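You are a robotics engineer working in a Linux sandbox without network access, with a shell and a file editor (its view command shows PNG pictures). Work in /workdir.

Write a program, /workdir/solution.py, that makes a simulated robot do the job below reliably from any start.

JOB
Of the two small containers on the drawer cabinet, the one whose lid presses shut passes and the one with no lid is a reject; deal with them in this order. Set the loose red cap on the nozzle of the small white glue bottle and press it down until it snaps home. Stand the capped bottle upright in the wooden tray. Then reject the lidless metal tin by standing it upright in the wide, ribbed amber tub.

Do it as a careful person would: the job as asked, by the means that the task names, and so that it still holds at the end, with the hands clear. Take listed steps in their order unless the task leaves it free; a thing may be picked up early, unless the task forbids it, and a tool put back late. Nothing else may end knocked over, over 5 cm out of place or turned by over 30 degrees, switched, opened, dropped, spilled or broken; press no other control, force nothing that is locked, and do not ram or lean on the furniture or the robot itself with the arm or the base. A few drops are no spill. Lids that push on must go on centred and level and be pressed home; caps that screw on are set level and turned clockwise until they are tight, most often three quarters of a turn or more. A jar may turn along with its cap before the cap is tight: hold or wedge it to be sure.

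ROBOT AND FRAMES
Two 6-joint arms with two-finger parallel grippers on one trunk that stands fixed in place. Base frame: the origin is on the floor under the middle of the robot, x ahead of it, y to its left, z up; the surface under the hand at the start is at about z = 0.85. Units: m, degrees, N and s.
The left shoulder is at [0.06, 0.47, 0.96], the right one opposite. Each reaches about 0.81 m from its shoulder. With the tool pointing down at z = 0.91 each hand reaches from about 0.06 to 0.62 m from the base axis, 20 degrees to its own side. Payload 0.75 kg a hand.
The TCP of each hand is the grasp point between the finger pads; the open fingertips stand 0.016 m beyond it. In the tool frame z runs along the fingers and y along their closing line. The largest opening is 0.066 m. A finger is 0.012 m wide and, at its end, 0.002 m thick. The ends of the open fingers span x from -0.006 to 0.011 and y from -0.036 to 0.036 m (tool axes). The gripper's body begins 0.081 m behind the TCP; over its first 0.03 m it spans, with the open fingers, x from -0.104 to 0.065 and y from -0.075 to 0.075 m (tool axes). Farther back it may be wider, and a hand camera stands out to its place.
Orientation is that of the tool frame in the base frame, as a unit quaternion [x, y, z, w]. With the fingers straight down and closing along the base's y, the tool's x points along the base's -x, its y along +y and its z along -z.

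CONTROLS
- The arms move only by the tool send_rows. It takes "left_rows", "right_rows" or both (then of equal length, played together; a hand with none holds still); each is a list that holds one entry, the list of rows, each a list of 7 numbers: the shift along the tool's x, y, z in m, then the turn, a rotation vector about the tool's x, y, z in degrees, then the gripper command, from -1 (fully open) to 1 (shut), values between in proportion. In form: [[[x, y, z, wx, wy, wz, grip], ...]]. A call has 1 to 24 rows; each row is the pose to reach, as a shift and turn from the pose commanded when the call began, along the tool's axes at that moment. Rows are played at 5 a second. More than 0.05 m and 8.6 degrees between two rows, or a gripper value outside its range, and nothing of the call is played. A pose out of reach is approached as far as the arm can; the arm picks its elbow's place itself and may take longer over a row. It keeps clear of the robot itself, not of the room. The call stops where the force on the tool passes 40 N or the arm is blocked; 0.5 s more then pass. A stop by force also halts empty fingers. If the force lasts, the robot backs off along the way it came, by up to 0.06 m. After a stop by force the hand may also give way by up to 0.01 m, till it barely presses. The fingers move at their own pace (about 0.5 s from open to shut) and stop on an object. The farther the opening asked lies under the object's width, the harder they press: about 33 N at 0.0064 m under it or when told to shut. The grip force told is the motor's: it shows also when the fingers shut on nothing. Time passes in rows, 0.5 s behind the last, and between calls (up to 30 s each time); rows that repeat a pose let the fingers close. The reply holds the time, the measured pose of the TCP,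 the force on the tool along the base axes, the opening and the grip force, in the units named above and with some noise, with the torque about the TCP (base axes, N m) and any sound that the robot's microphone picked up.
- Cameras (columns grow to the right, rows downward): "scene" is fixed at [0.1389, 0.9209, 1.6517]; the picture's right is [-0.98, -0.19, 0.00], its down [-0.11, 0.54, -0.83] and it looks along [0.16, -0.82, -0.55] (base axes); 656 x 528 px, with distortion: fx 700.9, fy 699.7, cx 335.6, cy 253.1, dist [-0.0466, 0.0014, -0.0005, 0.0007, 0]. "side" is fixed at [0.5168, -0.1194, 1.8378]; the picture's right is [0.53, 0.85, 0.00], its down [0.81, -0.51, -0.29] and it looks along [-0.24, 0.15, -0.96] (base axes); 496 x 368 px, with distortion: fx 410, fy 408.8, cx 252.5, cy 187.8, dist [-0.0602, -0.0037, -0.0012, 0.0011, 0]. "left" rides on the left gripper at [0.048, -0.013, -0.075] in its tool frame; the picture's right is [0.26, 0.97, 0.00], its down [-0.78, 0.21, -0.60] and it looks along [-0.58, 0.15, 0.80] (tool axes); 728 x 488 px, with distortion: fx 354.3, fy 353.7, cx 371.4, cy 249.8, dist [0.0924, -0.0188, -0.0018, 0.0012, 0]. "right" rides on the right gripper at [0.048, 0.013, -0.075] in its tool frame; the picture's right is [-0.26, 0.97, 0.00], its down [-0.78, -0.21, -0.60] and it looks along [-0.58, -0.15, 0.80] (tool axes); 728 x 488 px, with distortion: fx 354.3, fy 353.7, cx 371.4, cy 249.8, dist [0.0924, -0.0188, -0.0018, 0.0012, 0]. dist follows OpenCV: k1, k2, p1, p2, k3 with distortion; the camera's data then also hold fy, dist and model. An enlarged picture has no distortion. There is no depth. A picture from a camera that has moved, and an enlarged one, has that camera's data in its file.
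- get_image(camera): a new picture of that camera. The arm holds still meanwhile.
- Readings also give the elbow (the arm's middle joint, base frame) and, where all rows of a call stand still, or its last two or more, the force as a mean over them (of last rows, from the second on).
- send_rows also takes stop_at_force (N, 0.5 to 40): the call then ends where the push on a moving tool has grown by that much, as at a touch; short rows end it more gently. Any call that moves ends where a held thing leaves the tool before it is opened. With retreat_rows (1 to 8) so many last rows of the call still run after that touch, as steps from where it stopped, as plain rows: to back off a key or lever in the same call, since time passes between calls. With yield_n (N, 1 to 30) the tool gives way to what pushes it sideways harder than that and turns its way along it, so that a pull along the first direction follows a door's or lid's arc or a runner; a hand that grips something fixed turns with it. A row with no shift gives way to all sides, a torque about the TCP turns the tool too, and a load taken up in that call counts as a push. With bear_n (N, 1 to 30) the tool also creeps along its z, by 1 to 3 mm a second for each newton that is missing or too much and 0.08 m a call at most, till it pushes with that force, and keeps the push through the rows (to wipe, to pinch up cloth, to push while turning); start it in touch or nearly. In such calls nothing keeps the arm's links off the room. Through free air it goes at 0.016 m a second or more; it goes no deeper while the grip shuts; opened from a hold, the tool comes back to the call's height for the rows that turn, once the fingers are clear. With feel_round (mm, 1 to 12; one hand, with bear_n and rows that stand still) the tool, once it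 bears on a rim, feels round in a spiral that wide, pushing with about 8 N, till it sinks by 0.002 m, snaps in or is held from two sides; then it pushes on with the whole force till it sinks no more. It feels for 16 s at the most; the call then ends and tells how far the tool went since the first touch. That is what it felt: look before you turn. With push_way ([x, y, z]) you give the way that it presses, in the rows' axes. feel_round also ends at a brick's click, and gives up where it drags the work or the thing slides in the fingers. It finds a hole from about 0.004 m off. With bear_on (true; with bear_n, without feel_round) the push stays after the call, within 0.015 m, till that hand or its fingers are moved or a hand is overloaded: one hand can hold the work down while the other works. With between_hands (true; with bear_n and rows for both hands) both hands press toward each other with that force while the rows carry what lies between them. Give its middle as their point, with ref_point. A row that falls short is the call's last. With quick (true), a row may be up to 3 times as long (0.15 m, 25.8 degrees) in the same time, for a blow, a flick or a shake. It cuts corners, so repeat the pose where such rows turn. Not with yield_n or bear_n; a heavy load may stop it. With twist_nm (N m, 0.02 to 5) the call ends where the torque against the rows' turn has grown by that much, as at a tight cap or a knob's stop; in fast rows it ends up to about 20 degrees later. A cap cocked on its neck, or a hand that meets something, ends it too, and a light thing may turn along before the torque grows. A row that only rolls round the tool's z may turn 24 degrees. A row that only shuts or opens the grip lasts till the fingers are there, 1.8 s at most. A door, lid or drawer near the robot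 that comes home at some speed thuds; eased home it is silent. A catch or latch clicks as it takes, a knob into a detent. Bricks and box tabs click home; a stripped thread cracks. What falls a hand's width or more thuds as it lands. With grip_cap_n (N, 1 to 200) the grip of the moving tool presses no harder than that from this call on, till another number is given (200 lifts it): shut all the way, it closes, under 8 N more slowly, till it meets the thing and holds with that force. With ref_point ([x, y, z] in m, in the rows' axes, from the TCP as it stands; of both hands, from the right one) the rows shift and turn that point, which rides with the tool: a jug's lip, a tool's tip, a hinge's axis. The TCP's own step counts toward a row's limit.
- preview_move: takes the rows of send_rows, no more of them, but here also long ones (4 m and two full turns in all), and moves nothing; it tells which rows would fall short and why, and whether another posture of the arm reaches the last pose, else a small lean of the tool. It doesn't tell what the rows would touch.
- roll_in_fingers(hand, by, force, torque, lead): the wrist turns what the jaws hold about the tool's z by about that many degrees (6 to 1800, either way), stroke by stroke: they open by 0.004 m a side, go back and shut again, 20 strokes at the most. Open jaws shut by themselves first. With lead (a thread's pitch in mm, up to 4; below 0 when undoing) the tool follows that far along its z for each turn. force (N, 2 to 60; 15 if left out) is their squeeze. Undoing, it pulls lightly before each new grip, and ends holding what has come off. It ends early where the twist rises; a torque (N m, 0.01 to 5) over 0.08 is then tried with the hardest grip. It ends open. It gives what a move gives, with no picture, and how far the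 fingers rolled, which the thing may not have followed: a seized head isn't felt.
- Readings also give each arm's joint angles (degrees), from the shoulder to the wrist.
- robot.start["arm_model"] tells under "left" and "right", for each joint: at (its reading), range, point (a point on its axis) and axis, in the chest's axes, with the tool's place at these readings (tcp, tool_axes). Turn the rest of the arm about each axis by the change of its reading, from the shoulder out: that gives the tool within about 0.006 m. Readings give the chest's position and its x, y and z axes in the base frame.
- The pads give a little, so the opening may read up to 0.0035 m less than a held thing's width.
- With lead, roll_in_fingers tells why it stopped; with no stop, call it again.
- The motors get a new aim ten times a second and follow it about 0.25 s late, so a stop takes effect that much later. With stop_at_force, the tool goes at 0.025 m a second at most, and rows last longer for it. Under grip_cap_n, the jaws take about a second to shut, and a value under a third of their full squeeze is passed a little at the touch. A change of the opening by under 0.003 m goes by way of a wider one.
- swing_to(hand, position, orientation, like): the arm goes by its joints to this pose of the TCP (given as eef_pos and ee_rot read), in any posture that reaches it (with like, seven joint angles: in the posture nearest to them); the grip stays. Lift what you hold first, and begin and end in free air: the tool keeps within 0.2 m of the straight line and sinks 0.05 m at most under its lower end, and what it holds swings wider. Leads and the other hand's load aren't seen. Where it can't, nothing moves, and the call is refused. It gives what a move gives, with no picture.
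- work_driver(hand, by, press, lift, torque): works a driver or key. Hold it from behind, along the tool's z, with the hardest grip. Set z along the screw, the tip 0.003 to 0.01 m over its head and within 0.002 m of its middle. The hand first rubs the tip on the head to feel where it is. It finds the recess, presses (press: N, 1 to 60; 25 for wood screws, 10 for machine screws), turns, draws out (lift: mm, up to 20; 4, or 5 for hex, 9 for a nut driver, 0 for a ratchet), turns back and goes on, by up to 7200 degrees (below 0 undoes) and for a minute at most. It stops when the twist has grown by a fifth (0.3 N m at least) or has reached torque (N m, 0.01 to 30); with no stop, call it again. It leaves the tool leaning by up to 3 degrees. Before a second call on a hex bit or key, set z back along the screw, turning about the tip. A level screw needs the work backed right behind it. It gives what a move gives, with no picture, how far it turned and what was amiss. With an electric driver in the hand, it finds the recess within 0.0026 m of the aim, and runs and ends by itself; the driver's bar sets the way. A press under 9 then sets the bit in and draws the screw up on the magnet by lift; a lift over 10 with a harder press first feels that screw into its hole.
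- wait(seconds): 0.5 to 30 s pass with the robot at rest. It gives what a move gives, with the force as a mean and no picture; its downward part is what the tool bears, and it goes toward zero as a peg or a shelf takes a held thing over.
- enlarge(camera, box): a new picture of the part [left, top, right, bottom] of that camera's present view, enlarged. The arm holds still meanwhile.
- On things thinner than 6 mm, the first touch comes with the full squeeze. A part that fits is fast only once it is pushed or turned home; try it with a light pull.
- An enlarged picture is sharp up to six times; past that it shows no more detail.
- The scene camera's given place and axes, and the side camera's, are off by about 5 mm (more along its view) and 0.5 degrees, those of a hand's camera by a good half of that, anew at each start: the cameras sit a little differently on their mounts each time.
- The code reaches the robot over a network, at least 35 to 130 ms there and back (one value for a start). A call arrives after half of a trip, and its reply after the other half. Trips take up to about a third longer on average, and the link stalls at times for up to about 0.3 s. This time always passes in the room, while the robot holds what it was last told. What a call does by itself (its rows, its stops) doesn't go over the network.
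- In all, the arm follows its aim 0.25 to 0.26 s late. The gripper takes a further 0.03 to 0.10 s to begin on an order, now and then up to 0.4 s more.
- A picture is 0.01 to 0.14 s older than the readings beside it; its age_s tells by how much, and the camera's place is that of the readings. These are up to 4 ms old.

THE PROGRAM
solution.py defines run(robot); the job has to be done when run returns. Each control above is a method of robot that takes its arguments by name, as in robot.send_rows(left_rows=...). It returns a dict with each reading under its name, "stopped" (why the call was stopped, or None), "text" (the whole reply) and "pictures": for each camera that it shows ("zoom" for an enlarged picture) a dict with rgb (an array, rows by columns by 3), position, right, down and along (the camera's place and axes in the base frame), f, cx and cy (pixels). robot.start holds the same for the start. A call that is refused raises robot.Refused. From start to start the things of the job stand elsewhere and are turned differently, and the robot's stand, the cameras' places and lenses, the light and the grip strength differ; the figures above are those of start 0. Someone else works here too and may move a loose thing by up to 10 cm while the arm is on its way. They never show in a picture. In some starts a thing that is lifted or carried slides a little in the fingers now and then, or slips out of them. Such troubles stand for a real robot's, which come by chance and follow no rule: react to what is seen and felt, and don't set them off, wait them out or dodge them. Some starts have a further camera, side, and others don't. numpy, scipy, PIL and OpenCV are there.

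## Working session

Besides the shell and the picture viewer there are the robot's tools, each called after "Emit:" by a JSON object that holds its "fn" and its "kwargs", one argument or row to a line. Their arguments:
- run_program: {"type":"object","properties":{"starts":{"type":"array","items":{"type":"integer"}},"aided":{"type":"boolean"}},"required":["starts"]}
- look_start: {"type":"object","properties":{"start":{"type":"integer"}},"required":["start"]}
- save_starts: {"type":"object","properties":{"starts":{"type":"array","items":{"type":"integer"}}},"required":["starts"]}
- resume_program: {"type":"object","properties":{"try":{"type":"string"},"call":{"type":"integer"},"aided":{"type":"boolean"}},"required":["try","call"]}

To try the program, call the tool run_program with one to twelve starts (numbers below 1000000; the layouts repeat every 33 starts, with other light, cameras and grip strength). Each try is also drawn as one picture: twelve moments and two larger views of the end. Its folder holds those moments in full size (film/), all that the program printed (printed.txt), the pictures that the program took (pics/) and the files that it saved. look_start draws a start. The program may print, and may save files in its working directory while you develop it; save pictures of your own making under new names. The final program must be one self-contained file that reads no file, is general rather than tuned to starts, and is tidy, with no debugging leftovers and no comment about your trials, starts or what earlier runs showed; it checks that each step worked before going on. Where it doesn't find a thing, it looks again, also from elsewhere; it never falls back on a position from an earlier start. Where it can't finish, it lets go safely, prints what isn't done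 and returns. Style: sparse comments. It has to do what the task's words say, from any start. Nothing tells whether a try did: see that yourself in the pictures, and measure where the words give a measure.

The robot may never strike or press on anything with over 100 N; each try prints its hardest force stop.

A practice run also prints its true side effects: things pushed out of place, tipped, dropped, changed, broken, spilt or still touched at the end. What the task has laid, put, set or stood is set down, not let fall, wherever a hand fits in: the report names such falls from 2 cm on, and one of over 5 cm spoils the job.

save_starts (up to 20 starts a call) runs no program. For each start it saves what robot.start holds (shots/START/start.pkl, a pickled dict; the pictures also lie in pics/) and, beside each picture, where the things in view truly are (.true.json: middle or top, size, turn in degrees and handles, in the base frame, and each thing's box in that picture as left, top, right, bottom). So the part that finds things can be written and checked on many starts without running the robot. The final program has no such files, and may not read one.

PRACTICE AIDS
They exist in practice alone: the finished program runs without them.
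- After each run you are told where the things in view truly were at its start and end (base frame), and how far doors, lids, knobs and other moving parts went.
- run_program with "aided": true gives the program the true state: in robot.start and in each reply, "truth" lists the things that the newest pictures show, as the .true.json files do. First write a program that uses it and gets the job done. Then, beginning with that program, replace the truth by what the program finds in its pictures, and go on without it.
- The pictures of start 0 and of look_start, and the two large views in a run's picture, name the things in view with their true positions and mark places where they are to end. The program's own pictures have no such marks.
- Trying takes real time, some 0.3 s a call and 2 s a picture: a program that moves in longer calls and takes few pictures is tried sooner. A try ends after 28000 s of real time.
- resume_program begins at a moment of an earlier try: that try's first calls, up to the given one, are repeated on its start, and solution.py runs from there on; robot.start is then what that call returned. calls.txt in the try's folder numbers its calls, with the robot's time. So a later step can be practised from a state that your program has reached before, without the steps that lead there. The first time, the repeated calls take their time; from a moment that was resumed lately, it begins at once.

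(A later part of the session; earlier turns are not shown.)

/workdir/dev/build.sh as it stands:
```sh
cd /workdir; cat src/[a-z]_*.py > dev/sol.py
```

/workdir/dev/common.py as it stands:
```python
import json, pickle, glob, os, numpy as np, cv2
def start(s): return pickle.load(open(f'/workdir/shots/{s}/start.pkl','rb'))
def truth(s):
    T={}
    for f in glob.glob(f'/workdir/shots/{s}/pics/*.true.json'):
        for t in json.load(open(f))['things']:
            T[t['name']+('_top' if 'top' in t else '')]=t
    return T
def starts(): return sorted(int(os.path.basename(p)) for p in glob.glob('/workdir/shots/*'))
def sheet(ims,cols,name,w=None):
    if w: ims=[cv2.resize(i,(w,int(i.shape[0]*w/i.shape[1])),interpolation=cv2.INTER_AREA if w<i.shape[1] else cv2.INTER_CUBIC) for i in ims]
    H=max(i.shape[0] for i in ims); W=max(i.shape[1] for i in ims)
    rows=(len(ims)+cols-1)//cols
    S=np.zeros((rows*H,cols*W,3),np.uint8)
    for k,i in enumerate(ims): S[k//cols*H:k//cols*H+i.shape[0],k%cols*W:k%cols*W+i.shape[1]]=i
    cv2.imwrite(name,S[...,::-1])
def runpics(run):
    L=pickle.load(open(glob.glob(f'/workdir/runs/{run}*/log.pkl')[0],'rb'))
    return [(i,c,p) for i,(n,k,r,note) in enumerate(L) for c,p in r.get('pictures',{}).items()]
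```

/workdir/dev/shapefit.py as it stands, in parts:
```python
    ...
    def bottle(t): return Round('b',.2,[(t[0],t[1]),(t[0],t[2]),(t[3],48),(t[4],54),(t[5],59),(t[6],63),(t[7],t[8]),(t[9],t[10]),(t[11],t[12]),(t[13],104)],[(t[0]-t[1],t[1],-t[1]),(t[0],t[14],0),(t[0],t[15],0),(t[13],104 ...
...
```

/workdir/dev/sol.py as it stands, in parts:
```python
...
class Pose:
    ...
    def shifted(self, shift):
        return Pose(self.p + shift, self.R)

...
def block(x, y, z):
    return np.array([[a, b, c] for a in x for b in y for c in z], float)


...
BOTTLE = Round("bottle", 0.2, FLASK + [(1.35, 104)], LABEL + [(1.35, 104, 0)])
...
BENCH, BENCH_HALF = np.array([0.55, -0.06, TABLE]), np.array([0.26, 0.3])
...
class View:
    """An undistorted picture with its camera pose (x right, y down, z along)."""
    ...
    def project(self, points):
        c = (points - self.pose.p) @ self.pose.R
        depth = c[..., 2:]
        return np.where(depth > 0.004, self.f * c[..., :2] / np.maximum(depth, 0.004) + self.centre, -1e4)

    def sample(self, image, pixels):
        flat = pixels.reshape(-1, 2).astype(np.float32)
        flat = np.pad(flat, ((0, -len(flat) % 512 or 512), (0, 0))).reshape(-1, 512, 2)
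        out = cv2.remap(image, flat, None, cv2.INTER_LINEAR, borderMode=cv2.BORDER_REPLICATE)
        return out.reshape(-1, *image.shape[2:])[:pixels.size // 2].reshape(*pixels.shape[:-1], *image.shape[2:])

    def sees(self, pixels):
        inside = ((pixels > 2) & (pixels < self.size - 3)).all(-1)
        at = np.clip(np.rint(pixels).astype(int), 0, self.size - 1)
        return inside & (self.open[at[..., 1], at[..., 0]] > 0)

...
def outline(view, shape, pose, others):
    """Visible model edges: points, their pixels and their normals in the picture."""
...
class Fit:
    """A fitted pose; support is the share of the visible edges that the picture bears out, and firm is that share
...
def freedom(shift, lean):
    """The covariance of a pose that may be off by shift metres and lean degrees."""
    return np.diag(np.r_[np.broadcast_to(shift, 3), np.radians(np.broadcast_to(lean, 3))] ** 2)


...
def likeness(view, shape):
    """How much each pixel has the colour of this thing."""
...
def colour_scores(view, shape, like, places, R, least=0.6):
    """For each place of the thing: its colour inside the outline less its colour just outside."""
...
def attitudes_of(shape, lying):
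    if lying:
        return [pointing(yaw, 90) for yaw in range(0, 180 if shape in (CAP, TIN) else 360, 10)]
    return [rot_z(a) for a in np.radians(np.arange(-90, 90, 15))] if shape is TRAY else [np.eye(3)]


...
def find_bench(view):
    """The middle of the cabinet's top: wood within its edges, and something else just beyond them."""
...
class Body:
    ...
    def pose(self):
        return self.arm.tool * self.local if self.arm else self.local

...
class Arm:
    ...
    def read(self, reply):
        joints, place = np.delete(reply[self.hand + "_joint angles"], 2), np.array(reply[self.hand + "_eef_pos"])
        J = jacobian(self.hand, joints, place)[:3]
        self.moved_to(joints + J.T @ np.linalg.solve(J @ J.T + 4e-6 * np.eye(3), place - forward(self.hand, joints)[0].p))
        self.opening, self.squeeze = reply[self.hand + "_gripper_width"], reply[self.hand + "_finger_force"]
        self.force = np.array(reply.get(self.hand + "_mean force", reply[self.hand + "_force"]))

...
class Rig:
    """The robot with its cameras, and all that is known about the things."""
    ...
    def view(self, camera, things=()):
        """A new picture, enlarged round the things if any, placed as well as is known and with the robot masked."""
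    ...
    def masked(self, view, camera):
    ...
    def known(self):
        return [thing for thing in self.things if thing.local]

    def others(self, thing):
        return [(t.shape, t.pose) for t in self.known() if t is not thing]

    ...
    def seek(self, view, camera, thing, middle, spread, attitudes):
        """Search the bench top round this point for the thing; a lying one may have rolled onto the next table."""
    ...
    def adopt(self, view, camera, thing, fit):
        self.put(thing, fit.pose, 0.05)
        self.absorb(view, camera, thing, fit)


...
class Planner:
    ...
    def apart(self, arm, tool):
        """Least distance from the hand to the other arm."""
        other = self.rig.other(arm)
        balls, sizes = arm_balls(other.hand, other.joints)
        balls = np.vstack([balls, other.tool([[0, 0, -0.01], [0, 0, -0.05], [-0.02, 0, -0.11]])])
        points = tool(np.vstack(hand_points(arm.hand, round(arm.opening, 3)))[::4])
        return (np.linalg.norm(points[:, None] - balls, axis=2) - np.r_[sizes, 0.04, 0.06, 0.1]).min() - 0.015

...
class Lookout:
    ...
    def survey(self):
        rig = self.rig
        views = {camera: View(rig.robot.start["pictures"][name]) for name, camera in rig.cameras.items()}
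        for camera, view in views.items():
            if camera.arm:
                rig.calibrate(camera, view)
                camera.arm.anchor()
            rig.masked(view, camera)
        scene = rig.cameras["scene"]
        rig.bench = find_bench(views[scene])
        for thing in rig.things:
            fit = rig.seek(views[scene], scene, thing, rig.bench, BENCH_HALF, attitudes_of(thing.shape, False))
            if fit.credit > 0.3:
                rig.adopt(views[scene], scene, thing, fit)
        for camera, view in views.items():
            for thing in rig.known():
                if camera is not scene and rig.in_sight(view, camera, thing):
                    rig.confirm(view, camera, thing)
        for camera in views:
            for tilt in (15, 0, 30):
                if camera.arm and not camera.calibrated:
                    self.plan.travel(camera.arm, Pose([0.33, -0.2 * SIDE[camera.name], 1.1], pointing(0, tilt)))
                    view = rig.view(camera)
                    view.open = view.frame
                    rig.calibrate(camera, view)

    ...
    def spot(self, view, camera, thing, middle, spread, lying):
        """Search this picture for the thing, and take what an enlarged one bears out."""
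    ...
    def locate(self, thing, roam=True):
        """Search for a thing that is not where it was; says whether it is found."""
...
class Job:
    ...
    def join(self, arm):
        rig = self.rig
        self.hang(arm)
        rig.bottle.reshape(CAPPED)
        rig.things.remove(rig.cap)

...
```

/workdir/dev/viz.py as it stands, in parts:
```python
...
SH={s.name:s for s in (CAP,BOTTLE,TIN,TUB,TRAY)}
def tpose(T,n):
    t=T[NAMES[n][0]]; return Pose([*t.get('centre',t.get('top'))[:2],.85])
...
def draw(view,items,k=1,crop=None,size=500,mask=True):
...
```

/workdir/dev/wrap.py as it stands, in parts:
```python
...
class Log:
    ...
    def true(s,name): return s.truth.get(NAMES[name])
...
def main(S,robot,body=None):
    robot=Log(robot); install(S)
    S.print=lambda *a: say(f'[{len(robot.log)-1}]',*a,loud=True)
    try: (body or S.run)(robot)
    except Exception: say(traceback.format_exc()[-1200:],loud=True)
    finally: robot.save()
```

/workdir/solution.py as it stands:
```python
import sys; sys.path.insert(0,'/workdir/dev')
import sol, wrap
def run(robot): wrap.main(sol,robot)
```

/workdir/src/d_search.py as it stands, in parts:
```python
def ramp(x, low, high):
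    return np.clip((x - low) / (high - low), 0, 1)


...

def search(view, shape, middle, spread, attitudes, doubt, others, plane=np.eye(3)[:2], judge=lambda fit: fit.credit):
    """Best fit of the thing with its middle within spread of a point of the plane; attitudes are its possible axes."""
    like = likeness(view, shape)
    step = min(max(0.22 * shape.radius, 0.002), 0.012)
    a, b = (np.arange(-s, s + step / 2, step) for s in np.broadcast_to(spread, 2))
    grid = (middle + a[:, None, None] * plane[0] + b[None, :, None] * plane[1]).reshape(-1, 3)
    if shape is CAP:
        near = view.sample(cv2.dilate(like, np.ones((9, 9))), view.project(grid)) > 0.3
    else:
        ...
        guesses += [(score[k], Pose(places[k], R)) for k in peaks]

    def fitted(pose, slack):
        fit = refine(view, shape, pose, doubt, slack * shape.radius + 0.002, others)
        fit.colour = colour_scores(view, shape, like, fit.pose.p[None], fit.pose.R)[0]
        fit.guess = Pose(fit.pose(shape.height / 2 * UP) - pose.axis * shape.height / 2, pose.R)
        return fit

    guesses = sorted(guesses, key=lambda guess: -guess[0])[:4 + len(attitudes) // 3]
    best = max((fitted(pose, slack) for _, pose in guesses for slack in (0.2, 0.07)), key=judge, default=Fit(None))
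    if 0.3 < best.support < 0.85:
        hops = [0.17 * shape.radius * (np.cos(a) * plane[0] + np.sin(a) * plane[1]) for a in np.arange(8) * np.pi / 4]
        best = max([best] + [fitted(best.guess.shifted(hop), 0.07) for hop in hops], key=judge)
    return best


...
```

```bash
cd /workdir/dev; export OMP_NUM_THREADS=1; cat > t_66.py <<'E'
from viz import *; import sol
class R: pass
r=R(); r.start=start(66); r.Refused=Exception; job=Job(r); rig=job.rig
cam=rig.cameras['scene']; v=rig.masked(View(r.start['pictures']['scene']),cam); rig.bench=find_bench(v); print(rig.bench)
ref=sol.refine
def rf(view,shape,pose,doubt,slack,others=()):
    f=ref(view,shape,pose,doubt,slack,others); print(pose.p*1e3,round(slack*1e3),'->',f.pose.p*1e3,f'{f.support:.2f} {f.firm:.2f}',colour_scores(view,shape,likeness(view,shape),np.array([pose.p,f.pose.p]),f.pose.R)); return f
sol.refine=rf
rig.seek(v,cam,rig.bottle,rig.bench,BENCH_HALF,[np.eye(3)])
p=tpose(truth(66),'bottle'); print('true',p.p)
rf(v,BOTTLE,p,freedom([.02,.02,.004],[.3,.3,10]),.005)
like=likeness(v,BOTTLE); px=v.project(p.p).astype(int)
c=lambda im: cv2.resize(im[px[1]-80:px[1]+30,px[0]-55:px[0]+55],None,fx=5,fy=5,interpolation=cv2.INTER_CUBIC)
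sheet([c(v.rgb),c(np.dstack([like*255]*3).astype(np.uint8))],2,'/workdir/v/a.png')
E
python t_66.py
```

```text
[ 0.53 -0.03  0.85]
[270.   163.77 850.  ] 5 -> [272.7  164.38 850.17] 0.28 0.17 [0.84 0.79]
[270.   163.77 850.  ] 3 -> [272.72 164.34 850.2 ] 0.28 0.17 [0.84 0.79]
[790.77 266.45 850.  ] 5 -> [791.68 274.85 850.33] 0.21 0.18 [0.79 0.9 ]
[790.77 266.45 850.  ] 3 -> [791.68 274.85 850.29] 0.21 0.18 [0.79 0.9 ]
[ 633.07 -254.32  850.  ] 5 -> [ 635.37 -249.48  847.92] 0.33 0.25 [0.78 0.77]
[ 633.07 -254.32  850.  ] 3 -> [ 634.9  -254.49  851.34] 0.43 0.34 [0.78 0.75]
[790.77 233.45 850.  ] 5 -> [794.32 234.43 850.13] 0.15 0.11 [0.75 0.89]
[790.77 233.45 850.  ] 3 -> [794.38 234.17 850.09] 0.16 0.11 [0.75 0.89]
[ 637.68 -254.53  851.34] 3 -> [ 638.82 -252.33  850.56] 0.35 0.24 [0.64 0.53]
[ 636.85 -252.53  851.34] 3 -> [ 635.31 -249.99  849.03] 0.32 0.24 [0.68 0.77]
[ 634.84 -251.7   851.34] 3 -> [ 635.31 -250.01  849.05] 0.32 0.24 [0.77 0.77]
[ 632.84 -252.53  851.34] 3 -> [ 635.32 -249.93  848.98] 0.32 0.26 [0.78 0.77]
[ 632.01 -254.53  851.34] 3 -> [ 634.83 -255.09  852.69] 0.43 0.33 [0.78 0.75]
[ 632.84 -256.54  851.34] 3 -> [ 634.82 -255.2   852.85] 0.43 0.32 [0.77 0.75]
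[ 634.84 -257.37  851.34] 3 -> [ 634.79 -255.3   853.03] 0.43 0.32 [0.69 0.75]
[ 636.85 -256.54  851.34] 3 -> [ 634.81 -255.26  852.91] 0.42 0.32 [0.64 0.75]
true [0.31 0.01 0.85]
[306.   8. 850.] 5 -> [304.27   9.88 848.14] 0.74 0.63 [0.65 0.66]
```

View /workdir/v/a.png

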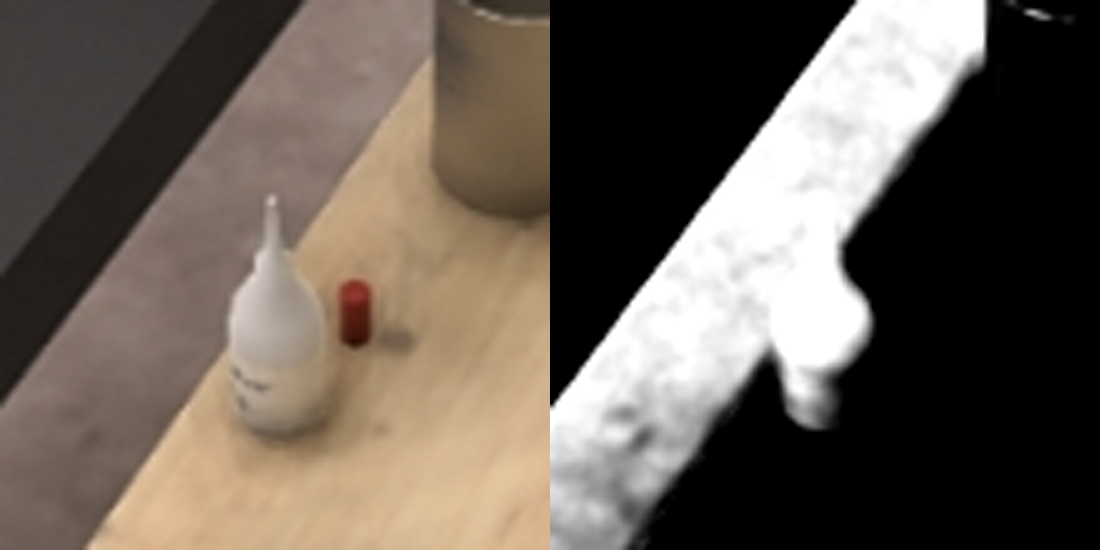

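```bash
cd /workdir/dev; export OMP_NUM_THREADS=1; cat > t_first.py <<'E'
"""t_first.py cams [things]: whole-bench search on saved starts"""
from viz import *; import sol,sys,time
class R: pass
cams=sys.argv[1].split(','); names=sys.argv[2].split(',') if len(sys.argv)>2 else list(SH)
S=list(map(int,sys.argv[3:])) or starts(); good={}; t0=time.time()
for s in S:
    r=R(); r.start=start(s); r.Refused=Exception; job=Job(r); rig=job.rig; T=truth(s)
    rig.bench=find_bench(rig.masked(View(r.start['pictures']['scene']),rig.cameras['scene']))
    for c in cams:
        if c not in rig.cameras: continue
        cam=rig.cameras[c]; v=rig.masked(View(r.start['pictures'][c]),cam)
        for t in rig.things: t.local=None
        for t in rig.things:
            p=tpose(T,t.shape.name)
            if t.shape.name in names:
                f=rig.seek(v,cam,t,rig.bench,BENCH_HALF,attitudes_of(t.shape,False)); t.local=p; vis=outline(v,t.shape,p,rig.others(t))[3]
                e=np.linalg.norm((f.pose.p-p.p)[:2]) if f.pose else 9
                if e>.03 or f.credit<.4: print(s,c,t.shape.name,f'err {e*1e3:.0f} s{f.support:.2f} f{f.firm:.2f} c{f.colour:.2f} cr{f.credit:.2f} vis{vis:.2f}',flush=True)
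                else: good.setdefault((c,t.shape.name),[]).append((f.support,f.credit))
            t.local=p
for k,v in good.items(): print(k,len(v),np.percentile(v,[0,10,50],axis=0).T.ravel())
print(time.time()-t0)
E
timeout 570 python t_first.py scene
```

```text
66 scene bottle err 421 s0.43 f0.34 c0.75 cr0.35 vis1.00
80 scene bottle err 11 s0.89 f0.65 c0.53 cr0.33 vis0.36
80 scene cap err 9000 s0.00 f0.00 c0.00 cr0.00 vis0.12
99 scene tin err 56 s0.34 f0.19 c0.21 cr0.03 vis0.77
103 scene cap err 33 s1.00 f0.87 c0.99 cr1.00 vis1.00
107 scene bottle err 297 s0.33 f0.23 c0.66 cr0.15 vis0.31
117 scene cap err 12 s0.35 f0.28 c0.48 cr0.17 vis0.52
121 scene bottle err 421 s0.55 f0.46 c0.60 cr0.55 vis1.00
134 scene bottle err 16 s0.47 f0.29 c0.98 cr0.29 vis0.83
140 scene bottle err 27 s0.29 f0.18 c1.00 cr0.08 vis1.00
```

```bash
cd /workdir/dev; export OMP_NUM_THREADS=1; cat > t_show.py <<'E'
from viz import *; import sol,sys
class R: pass
ims=[]
for a in sys.argv[1:]:
    s,c,name=a.split(':'); s=int(s)
    r=R(); r.start=start(s); r.Refused=Exception; job=Job(r); rig=job.rig; T=truth(s)
    rig.bench=find_bench(rig.masked(View(r.start['pictures']['scene']),rig.cameras['scene']))
    cam=rig.cameras[c]; v=rig.masked(View(r.start['pictures'][c]),cam)
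    for t in rig.things:
        p=tpose(T,t.shape.name)
        if t.shape.name==name:
            f=rig.seek(v,cam,t,rig.bench,BENCH_HALF,attitudes_of(t.shape,False))
            im=draw(v,[(t.shape,f.pose)] if f.pose else []); px=v.project(p(t.pivot)).astype(int); z=np.pad(im,((60,60),(60,60),(0,0)))[px[1]:px[1]+120,px[0]:px[0]+120]
            im[-240:,:240]=cv2.resize(z,(240,240),interpolation=cv2.INTER_CUBIC); cv2.putText(im,a,(5,22),0,.8,(0,255,255),2); ims.append(im); break
        t.local=p
sheet(ims,3,'/workdir/v/a.png',656)
E
python t_show.py 99:scene:tin 103:scene:cap 107:scene:bottle 121:scene:bottle 134:scene:bottle 140:scene:bottle
```

```text
(no output)
```

View /workdir/v/a.png

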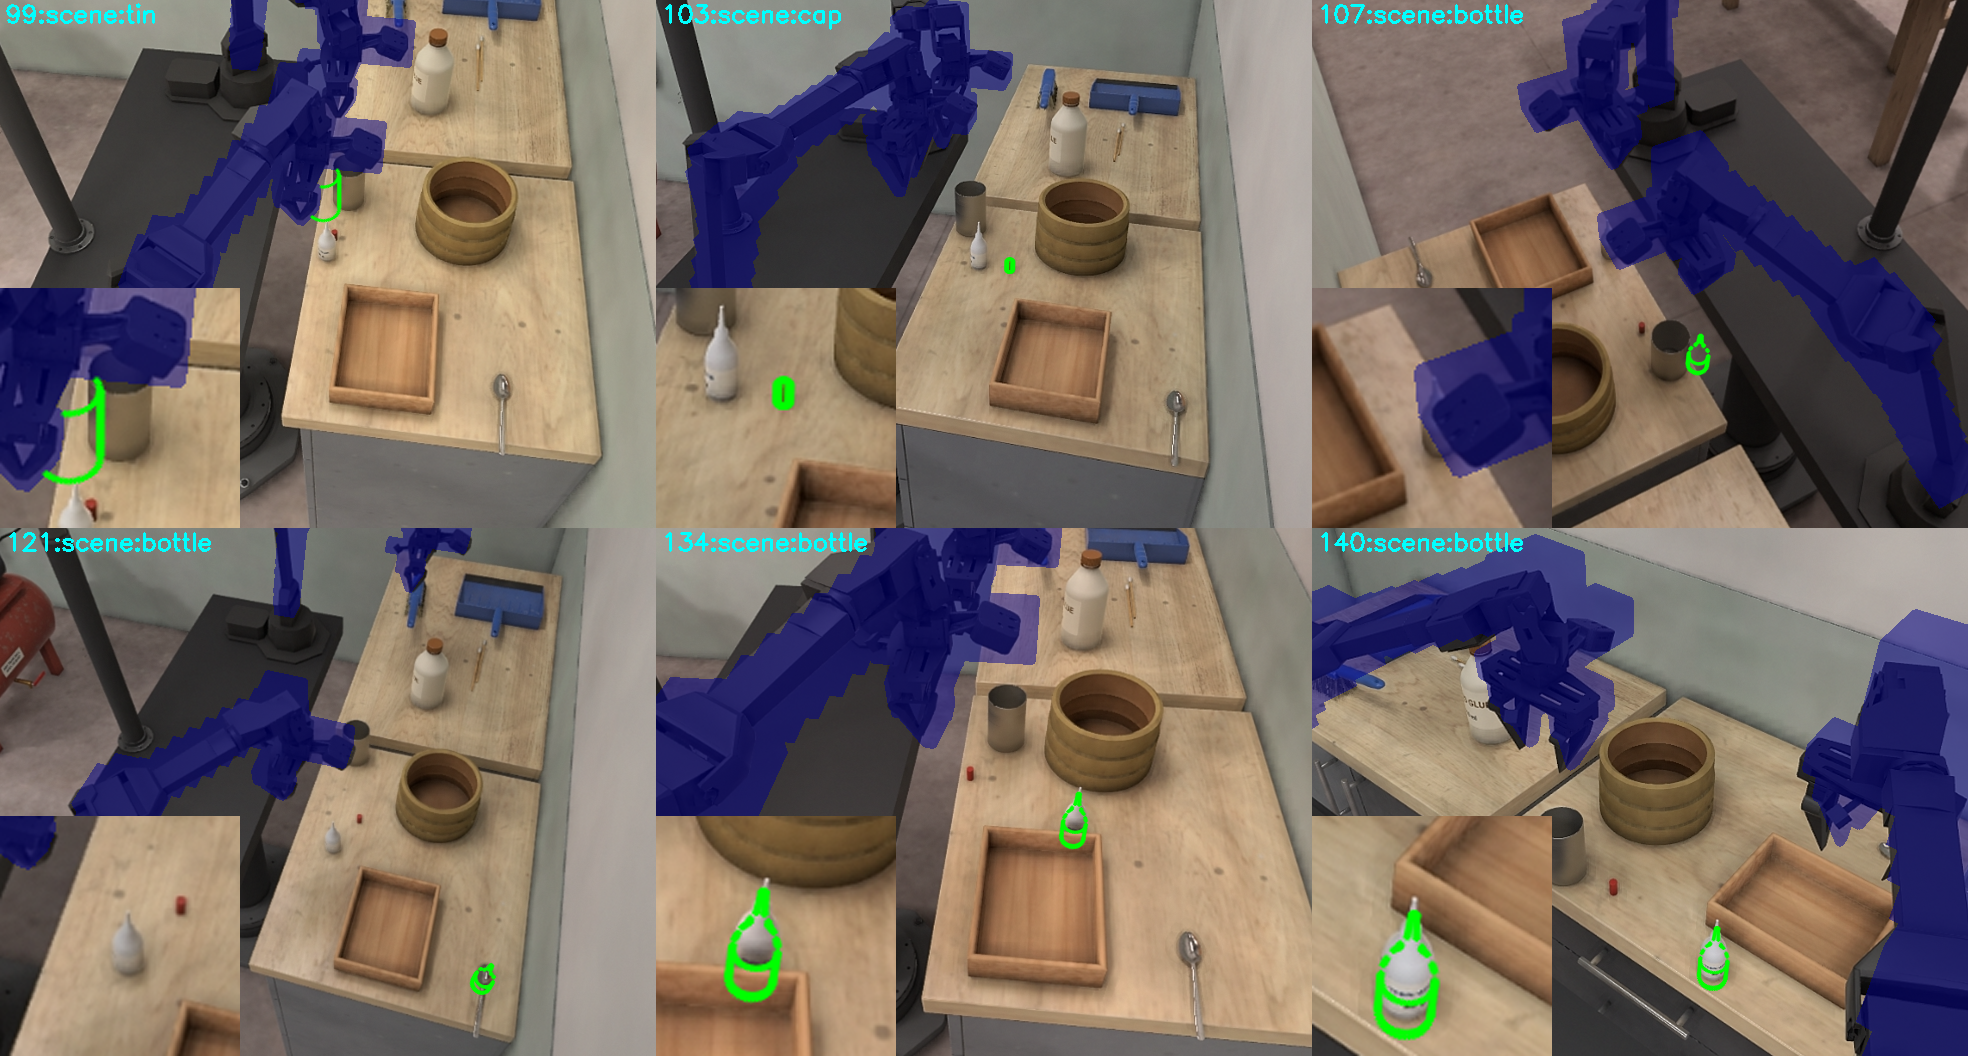

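```bash
cd /workdir; cp -r src src_old5; python - <<'E'
p='src/d_search.py'; s=open(p).read()
s=s.replace('''def search(view, shape, middle,''','''def sharpest(view, shape, pose, shifts, step, others):
    """The pose, shifted to where its outline meets the most contrast; the shifts lie step apart."""
    points, _, normals, _ = outline(view, shape, pose, others)
    if len(points) < 12:
        return pose
    pixels = view.project(points[::2] + shifts[:, None])
    across = normals[::2] * max(0.6 * step * view.f / np.linalg.norm(pose.p - view.pose.p), 1.0)
    jump = (view.sample(view.colour, pixels + across) - view.sample(view.colour, pixels - across)) * [2.5, 2.5, 1]
    return pose.shifted(shifts[(ramp(np.linalg.norm(jump, axis=2), 0.03, 0.16) * view.sees(pixels)).sum(1).argmax()])


def search(view, shape, middle,''')
s=s.replace('''    guesses = sorted(guesses, key=lambda guess: -guess[0])[:4 + len(attitudes) // 3]
    best = max((fitted(pose, slack) for _, pose in guesses for slack in (0.2, 0.07)), key=judge, default=Fit(None))
''','''    guesses, few = [pose for _, pose in sorted(guesses, key=lambda guess: -guess[0])], 4 + len(attitudes) // 3
    best = max((fitted(pose, slack) for pose in guesses[:few] for slack in (0.2, 0.07)), key=judge, default=Fit(None))
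    if best.support < 0.7:
        shifts = block(*[np.arange(-15, 16) * step / 2] * 2, (0,))[:, :2] @ plane
        best = max([best] + [fitted(sharpest(view, shape, pose, shifts, step / 2, others), 0.07)
                             for pose in guesses[:few + 10]], key=judge)
''')
open(p,'w').write(s)
E
sh dev/build.sh; cd dev; export OMP_NUM_THREADS=1; python t_first.py scene bottle,tin,cap 66 80 99 107 117 121 134 140
```

```text
80 scene bottle err 11 s0.89 f0.65 c0.53 cr0.33 vis0.36
80 scene cap err 9000 s0.00 f0.00 c0.00 cr0.00 vis0.12
99 scene tin err 5 s0.96 f0.77 c0.12 cr0.20 vis0.77
107 scene bottle err 297 s0.33 f0.23 c0.66 cr0.15 vis0.31
('scene', 'tin') 7 [0.73 0.82 0.9  0.69 0.8  0.89]
('scene', 'bottle') 6 [0.71 0.73 0.76 0.7  0.71 0.75]
('scene', 'cap') 7 [0.89 0.93 1.   0.62 0.71 1.  ]
43.98199248313904
```

```bash
cd /workdir; python - <<'E'
p='src/i_job.py'; s=open(p).read()
s=s.replace('''            fit = rig.seek(views[scene], scene, thing, rig.bench, BENCH_HALF, attitudes_of(thing.shape, False))
            if fit.credit > 0.3:
                rig.adopt(views[scene], scene, thing, fit)
''','''            self.spot(views[scene], scene, thing, rig.bench, BENCH_HALF, False)
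''')
open(p,'w').write(s)
E
sh dev/build.sh; cat > dev/exp7.py <<'E'
"""survey only, then try to take the spoon for the bottle or tin"""
import sol, wrap, numpy as np
def body(robot):
    job=sol.Job(robot); rig=job.rig; job.eyes.survey()
    wrap.say('survey',[t.shape.name for t in rig.things if not t.local],loud=True)
    for t in rig.things:
        if not t.local: wrap.say('locate',t.shape.name,job.eyes.locate(t),loud=True)
    wrap.say(' '.join(f"{t.shape.name}{np.linalg.norm((t.middle-robot.true(t.shape.name)['centre'])[:2])*1e3:.0f}" for t in rig.known() if robot.true(t.shape.name)),loud=True)
    out=[]; tr=sol.Rig.trace
    def trace(rig,view,camera,thing,fit): tr(rig,view,camera,thing,fit); out.append(f'{camera.name[:2]}{view.f:.0f}:{fit.support:.2f}/{fit.credit:.2f}')
    sol.Rig.trace=trace; rig.bottle.local=None; p=rig.tray.middle+[.19,-.07,0]
    for c in rig.cameras.values():
        if c.name!='left' and job.eyes.spot(rig.view(c),c,rig.bottle,p,.07,False): out.append('FALSE'); rig.bottle.local=None
    wrap.say(*out,loud=True); sol.Rig.trace=tr
def run(robot): wrap.main(sol,robot,body)
E
printf "import sys; sys.path.insert(0,'/workdir/dev')\nfrom exp7 import run\n" > solution.py
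```

```text
(no output)
```

Emit:
{"fn": "run_program", "kwargs": {
  "starts": [66,80,99,107,117,121,134,140],
  "aided": true
}}

```text
start 66: the program ran to its end; ended at 31 s after 12 calls; force stops 0; side effects: none; picture: runs/033_start66/film.png
truly, at the start (base frame, m): labelled thin-glue bottle middle [0.306, 0.008, 0.902], turned -41.0 degrees; wooden tray top [0.435, -0.19, 0.858], turned 88.0 degrees; swab tin middle [0.33, 0.156, 0.9], turned 150.0 degrees; wax tub top [0.562, 0.107, 0.862], turned 56.0 degrees; nozzle cap middle [0.315, 0.05, 0.862], turned 90.0 degrees; wooden tray middle [0.435, -0.19, 0.875], turned 90.0 degrees; amber glue tub middle [0.562, 0.107, 0.907], turned 56.0 degrees; lid middle [0.48, 0.47, 1.033], turned -100.0 degrees; top abrasives cabinet drawer middle [0.471, -0.03, 0.719], slid to 0.0 (shut 0.0, open 0.385)
truly, at the end (base frame, m): labelled thin-glue bottle middle [0.306, 0.008, 0.902], turned -41.0 degrees; wooden tray top [0.435, -0.19, 0.858], turned 88.0 degrees; swab tin middle [0.33, 0.156, 0.9], turned 150.0 degrees; wax tub top [0.562, 0.107, 0.862], turned 56.0 degrees; nozzle cap middle [0.315, 0.05, 0.862], turned 90.0 degrees; wooden tray middle [0.435, -0.19, 0.875], turned 90.0 degrees; amber glue tub middle [0.562, 0.107, 0.907], turned 56.0 degrees; lid middle [0.48, 0.47, 1.033], turned -100.0 degrees; top abrasives cabinet drawer middle [0.471, -0.03, 0.719], slid to 0.0 (shut 0.0, open 0.385)
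truly, parts that move: top abrasives cabinet drawer slides from 0 (shut) to 385 (open) mm: 0 at the start, 0 to 0 on the way, 0 at the end
survey []
tub1 tray2 tin2 bottle1 cap1
sc569:0.43/0.32 sc3535:0.25/0.05 si372:0.71/0.48 si2371:0.36/0.22 ri354:0.20/0.01

start 80: the program ran to its end; ended at 21 s after 12 calls; force stops 0; side effects: none; picture: runs/033_start80/film.png
truly, at the start (base frame, m): labelled thin-glue bottle middle [0.577, 0.04, 0.902], turned -136.0 degrees; wooden tray top [0.53, -0.137, 0.858], turned 88.0 degrees; swab tin middle [0.377, 0.207, 0.9], turned -50.0 degrees; wax tub top [0.56, 0.191, 0.862], turned -92.0 degrees; nozzle cap middle [0.41, 0.103, 0.862], turned 90.0 degrees; wooden tray middle [0.53, -0.137, 0.875], turned 90.0 degrees; amber glue tub middle [0.56, 0.191, 0.907], turned -92.0 degrees; lid middle [0.53, 0.47, 1.033], turned -100.0 degrees
truly, at the end (base frame, m): labelled thin-glue bottle middle [0.577, 0.04, 0.902], turned -136.0 degrees; wooden tray top [0.53, -0.137, 0.858], turned 88.0 degrees; swab tin middle [0.377, 0.207, 0.9], turned -50.0 degrees; wax tub top [0.56, 0.191, 0.862], turned -92.0 degrees; nozzle cap middle [0.41, 0.103, 0.862], turned 90.0 degrees; wooden tray middle [0.53, -0.137, 0.875], turned 90.0 degrees; amber glue tub middle [0.56, 0.191, 0.907], turned -92.0 degrees; lid middle [0.53, 0.47, 1.033], turned -100.0 degrees
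survey ['cap']
locate cap True
tub4 tray5 tin4 bottle5 cap3
sc675:0.20/0.01 si468:0.00/0.00 ri354:0.13/0.00

start 99: the program ran to its end; ended at 27 s after 11 calls; force stops 0; side effects: none; picture: runs/033_start99/film.png
truly, at the start (base frame, m): labelled thin-glue bottle middle [0.306, 0.008, 0.902], turned -41.0 degrees; wooden tray top [0.435, -0.19, 0.858], turned 88.0 degrees; swab tin middle [0.33, 0.156, 0.9], turned 150.0 degrees; wax tub top [0.562, 0.107, 0.862], turned 56.0 degrees; nozzle cap middle [0.315, 0.05, 0.862], turned 90.0 degrees; wooden tray middle [0.435, -0.19, 0.875], turned 90.0 degrees; amber glue tub middle [0.562, 0.107, 0.907], turned 56.0 degrees; lid middle [0.48, 0.47, 1.033], turned -100.0 degrees; wood-glue bottle middle [0.48, 0.47, 0.944], turned -100.0 degrees; top abrasives cabinet drawer middle [0.471, -0.03, 0.719], slid to 0.0 (shut 0.0, open 0.385)
truly, at the end (base frame, m): labelled thin-glue bottle middle [0.306, 0.008, 0.902], turned -41.0 degrees; wooden tray top [0.435, -0.19, 0.858], turned 88.0 degrees; swab tin middle [0.33, 0.156, 0.9], turned 150.0 degrees; wax tub top [0.562, 0.107, 0.862], turned 56.0 degrees; nozzle cap middle [0.315, 0.05, 0.862], turned 90.0 degrees; wooden tray middle [0.435, -0.19, 0.875], turned 90.0 degrees; amber glue tub middle [0.562, 0.107, 0.907], turned 56.0 degrees; lid middle [0.48, 0.47, 1.033], turned -100.0 degrees; wood-glue bottle middle [0.48, 0.47, 0.944], turned -100.0 degrees; top abrasives cabinet drawer middle [0.471, -0.03, 0.719], slid to 0.0 (shut 0.0, open 0.385)
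truly, parts that move: top abrasives cabinet drawer slides from 0 (shut) to 385 (open) mm: 0 at the start, 0 to 0 on the way, 0 at the end
survey ['tin']
locate tin True
tub1 tray2 tin1 bottle1 cap1
sc701:0.34/0.12 si396:0.32/0.14 ri354:0.18/0.02

start 107: the program ran to its end; ended at 34 s after 12 calls; force stops 0; side effects: none; picture: runs/033_start107/film.png
truly, at the start (base frame, m): labelled thin-glue bottle middle [0.306, -0.184, 0.902], turned -31.0 degrees; wooden tray top [0.446, -0.24, 0.858], turned 88.0 degrees; swab tin middle [0.313, 0.083, 0.9], turned 85.0 degrees; wax tub top [0.508, 0.064, 0.862], turned -16.0 degrees; nozzle cap middle [0.326, 0.0, 0.862], turned 90.0 degrees; amber glue tub middle [0.508, 0.064, 0.907], turned -16.0 degrees; wooden tray middle [0.446, -0.24, 0.875], turned 90.0 degrees; lid middle [0.48, 0.42, 1.033], turned -100.0 degrees; wood-glue bottle middle [0.48, 0.42, 0.944], turned -100.0 degrees
truly, at the end (base frame, m): labelled thin-glue bottle middle [0.306, -0.184, 0.902], turned -31.0 degrees; wooden tray top [0.446, -0.24, 0.858], turned 88.0 degrees; swab tin middle [0.313, 0.083, 0.9], turned 85.0 degrees; wax tub top [0.508, 0.064, 0.862], turned -16.0 degrees; nozzle cap middle [0.326, 0.0, 0.862], turned 90.0 degrees; amber glue tub middle [0.508, 0.064, 0.907], turned -16.0 degrees; wooden tray middle [0.446, -0.24, 0.875], turned 90.0 degrees; lid middle [0.48, 0.42, 1.033], turned -100.0 degrees; wood-glue bottle middle [0.48, 0.42, 0.944], turned -100.0 degrees
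survey ['bottle']
locate bottle True
tub2 tray10 tin1 bottle1 cap1
sc701:0.32/0.11 si468:0.00/0.00 ri354:0.20/0.00

start 117: the program ran to its end; ended at 29 s after 11 calls; force stops 0; side effects: none; picture: runs/033_start117/film.png
truly, at the start (base frame, m): labelled thin-glue bottle middle [0.432, -0.124, 0.902], turned 8.0 degrees; wooden tray top [0.56, -0.29, 0.858], turned 88.0 degrees; swab tin middle [0.407, 0.113, 0.9], turned -125.0 degrees; wax tub top [0.65, 0.069, 0.862], turned -77.0 degrees; nozzle cap middle [0.44, -0.05, 0.862], turned 90.0 degrees; lid middle [0.48, 0.37, 1.033], turned -100.0 degrees; wooden tray middle [0.56, -0.29, 0.875], turned 90.0 degrees; wood-glue bottle middle [0.48, 0.37, 0.944], turned -100.0 degrees; amber glue tub middle [0.65, 0.069, 0.907], turned -77.0 degrees; top abrasives cabinet drawer middle [0.471, -0.13, 0.719], slid to 0.0 (shut 0.0, open 0.385)
truly, at the end (base frame, m): labelled thin-glue bottle middle [0.432, -0.124, 0.902], turned 8.0 degrees; wooden tray top [0.56, -0.29, 0.858], turned 88.0 degrees; swab tin middle [0.407, 0.113, 0.9], turned -125.0 degrees; wax tub top [0.65, 0.069, 0.862], turned -77.0 degrees; nozzle cap middle [0.44, -0.05, 0.862], turned 90.0 degrees; lid middle [0.48, 0.37, 1.033], turned -100.0 degrees; wooden tray middle [0.56, -0.29, 0.875], turned 90.0 degrees; wood-glue bottle middle [0.48, 0.37, 0.944], turned -100.0 degrees; amber glue tub middle [0.65, 0.069, 0.907], turned -77.0 degrees; top abrasives cabinet drawer middle [0.471, -0.13, 0.719], slid to 0.0 (shut 0.0, open 0.385)
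truly, parts that move: top abrasives cabinet drawer slides from 0 (shut) to 385 (open) mm: 0 at the start, 0 to 0 on the way, 0 at the end
survey []
tub2 tray19 tin3 bottle3 cap3
sc653:0.29/0.08 si420:0.53/0.53 si2680:0.23/0.03 ri354:0.23/0.04

start 121: the program ran to its end; ended at 33 s after 11 calls; force stops 0; side effects: none; picture: runs/033_start121/film.png
truly, at the start (base frame, m): labelled thin-glue bottle middle [0.365, -0.181, 0.902], turned -105.0 degrees; wooden tray top [0.524, -0.34, 0.858], turned 88.0 degrees; swab tin middle [0.348, 0.081, 0.9], turned 92.0 degrees; wax tub top [0.565, -0.022, 0.862], turned -96.0 degrees; lid middle [0.48, 0.32, 1.033], turned -100.0 degrees; wood-glue bottle middle [0.48, 0.32, 0.944], turned -100.0 degrees; nozzle cap middle [0.404, -0.1, 0.862], turned 90.0 degrees; hand brush middle [0.38, 0.65, 0.889], turned 95.0 degrees; clean swab middle [0.591, 0.466, 0.854], turned 90.0 degrees; clean swab middle [0.6, 0.501, 0.854], turned 90.0 degrees; wooden tray middle [0.524, -0.34, 0.875], turned 90.0 degrees; amber glue tub middle [0.565, -0.022, 0.907], turned -96.0 degrees; top abrasives cabinet drawer middle [0.471, -0.18, 0.719], slid to 0.0 (shut 0.0, open 0.385); dustpan middle [0.62, 0.72, 0.882], turned 90.0 degrees
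truly, at the end (base frame, m): labelled thin-glue bottle middle [0.365, -0.181, 0.902], turned -105.0 degrees; wooden tray top [0.524, -0.34, 0.858], turned 88.0 degrees; swab tin middle [0.348, 0.081, 0.9], turned 92.0 degrees; wax tub top [0.565, -0.022, 0.862], turned -96.0 degrees; lid middle [0.48, 0.32, 1.033], turned -100.0 degrees; wood-glue bottle middle [0.48, 0.32, 0.944], turned -100.0 degrees; nozzle cap middle [0.404, -0.1, 0.862], turned 90.0 degrees; hand brush middle [0.38, 0.65, 0.889], turned 95.0 degrees; clean swab middle [0.591, 0.466, 0.854], turned 90.0 degrees; clean swab middle [0.6, 0.501, 0.854], turned 90.0 degrees; wooden tray middle [0.524, -0.34, 0.875], turned 90.0 degrees; amber glue tub middle [0.565, -0.022, 0.907], turned -96.0 degrees; top abrasives cabinet drawer middle [0.471, -0.18, 0.719], slid to 0.0 (shut 0.0, open 0.385); dustpan middle [0.62, 0.72, 0.882], turned 90.0 degrees
truly, parts that move: top abrasives cabinet drawer slides from 0 (shut) to 385 (open) mm: 0 at the start, 0 to 0 on the way, 0 at the end
survey []
tub4 tray4 tin3 bottle4 cap3
sc629:0.54/0.54 sc4034:0.23/0.05 si468:0.29/0.13 ri354:0.23/0.01

start 134: the program ran to its end; ended at 28 s after 11 calls; force stops 0; side effects: none; picture: runs/033_start134/film.png
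truly, at the start (base frame, m): labelled thin-glue bottle middle [0.463, -0.1, 0.902], turned 22.0 degrees; wooden tray top [0.414, -0.24, 0.858], turned 88.0 degrees; swab tin middle [0.346, 0.097, 0.9], turned 68.0 degrees; wax tub top [0.506, 0.078, 0.862], turned 88.0 degrees; nozzle cap middle [0.294, 0.0, 0.862], turned 90.0 degrees; wooden tray middle [0.414, -0.24, 0.875], turned 90.0 degrees; amber glue tub middle [0.506, 0.078, 0.907], turned 88.0 degrees; lid middle [0.48, 0.42, 1.033], turned -100.0 degrees; wood-glue bottle middle [0.48, 0.42, 0.944], turned -100.0 degrees; top abrasives cabinet drawer middle [0.471, -0.08, 0.719], slid to 0.0 (shut 0.0, open 0.385)
truly, at the end (base frame, m): labelled thin-glue bottle middle [0.463, -0.1, 0.902], turned 22.0 degrees; wooden tray top [0.414, -0.24, 0.858], turned 88.0 degrees; swab tin middle [0.346, 0.097, 0.9], turned 68.0 degrees; wax tub top [0.506, 0.078, 0.862], turned 88.0 degrees; nozzle cap middle [0.294, 0.0, 0.862], turned 90.0 degrees; wooden tray middle [0.414, -0.24, 0.875], turned 90.0 degrees; amber glue tub middle [0.506, 0.078, 0.907], turned 88.0 degrees; lid middle [0.48, 0.42, 1.033], turned -100.0 degrees; wood-glue bottle middle [0.48, 0.42, 0.944], turned -100.0 degrees; top abrasives cabinet drawer middle [0.471, -0.08, 0.719], slid to 0.0 (shut 0.0, open 0.385)
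truly, parts that move: top abrasives cabinet drawer slides from 0 (shut) to 385 (open) mm: 0 at the start, 0 to 0 on the way, 0 at the end
survey []
tub4 tray2 tin4 bottle3 cap4
sc617:0.28/0.02 si393:0.59/0.58 si2494:0.28/0.10 ri354:0.29/0.01

start 140: the program ran to its end; ended at 25 s after 10 calls; force stops 0; side effects: none; picture: runs/033_start140/film.png
truly, at the start (base frame, m): labelled thin-glue bottle middle [0.306, -0.184, 0.902], turned -31.0 degrees; wooden tray top [0.446, -0.24, 0.858], turned 88.0 degrees; swab tin middle [0.313, 0.083, 0.9], turned 85.0 degrees; wax tub top [0.508, 0.064, 0.862], turned -16.0 degrees; nozzle cap middle [0.326, 0.0, 0.862], turned 90.0 degrees; wooden tray middle [0.446, -0.24, 0.875], turned 90.0 degrees; amber glue tub middle [0.508, 0.064, 0.907], turned -16.0 degrees; teaspoon middle [0.646, -0.33, 0.857], turned 90.0 degrees; lid middle [0.48, 0.42, 1.033], turned -100.0 degrees; wood-glue bottle middle [0.48, 0.42, 0.944], turned -100.0 degrees
truly, at the end (base frame, m): labelled thin-glue bottle middle [0.306, -0.184, 0.902], turned -31.0 degrees; wooden tray top [0.446, -0.24, 0.858], turned 88.0 degrees; swab tin middle [0.313, 0.083, 0.9], turned 85.0 degrees; wax tub top [0.508, 0.064, 0.862], turned -16.0 degrees; nozzle cap middle [0.326, 0.0, 0.862], turned 90.0 degrees; wooden tray middle [0.446, -0.24, 0.875], turned 90.0 degrees; amber glue tub middle [0.508, 0.064, 0.907], turned -16.0 degrees; teaspoon middle [0.646, -0.33, 0.857], turned 90.0 degrees; lid middle [0.48, 0.42, 1.033], turned -100.0 degrees; wood-glue bottle middle [0.48, 0.42, 0.944], turned -100.0 degrees
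survey []
tub12 tray3 tin10 bottle11 cap11
sc701:0.00/0.00 si457:0.00/0.00 ri354:0.00/0.00
```

```bash
cd /workdir; grep tray runs/033_start117/log.txt | cut -c1-150| head; python - <<'E'
import cv2,sys,glob; sys.path.insert(0,'dev')
from common import sheet
fs=sorted(glob.glob('runs/033_start117/tr/*')); print([f[-14:] for f in fs])
sheet([cv2.imread(f)[...,::-1].copy() for f in fs if f[-14:] in ('/004_scene.jpg',) or '007' in f[-14:]],2,'v/a.png',700)
E
```

```text
   [3] scene f653 tray s0.90/0.77 c0.95 v1.00 at [ 552.5 -291.   878.2] [-0. -0.  1.]
   [4] scene f1459 tray s0.74/0.67 c0.66 v1.00 miss [  1.  -33.7   0.8] [-0.8 -1.  -0.2] z2.5
   [7] side f420 tray s0.83/0.67 c0.86 v1.00 miss [  0.1   4.8 -45.2] [-1.8  0.9 -0.4] z3.6
   [7] right f354 tray s0.98/0.92 c0.90 v0.78 miss [-10.3  15.1 -11.7] [-0.3  1.2 -0.8] z1.1
[7] << survey  None tub[-1.8 -1.6  0.5] tray[  1.1 -19.4  -0. ] tin[-1.5 -2.5 -0. ] bottle[-1.2 -2.6  0. ] cap[-1.6 -2.1  0.1]
tub2 tray19 tin3 bottle3 cap3
['/002_scene.jpg', '/003_scene.jpg', '/004_scene.jpg', '/005_scene.jpg', '/006_scene.jpg', 'r/007_left.jpg', '/007_right.jpg', '/007_scene.jpg', 'r/007_side.jpg', '/008_scene.jpg', 'r/009_side.jpg', 'r/010_side.jpg', '/011_right.jpg']
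```

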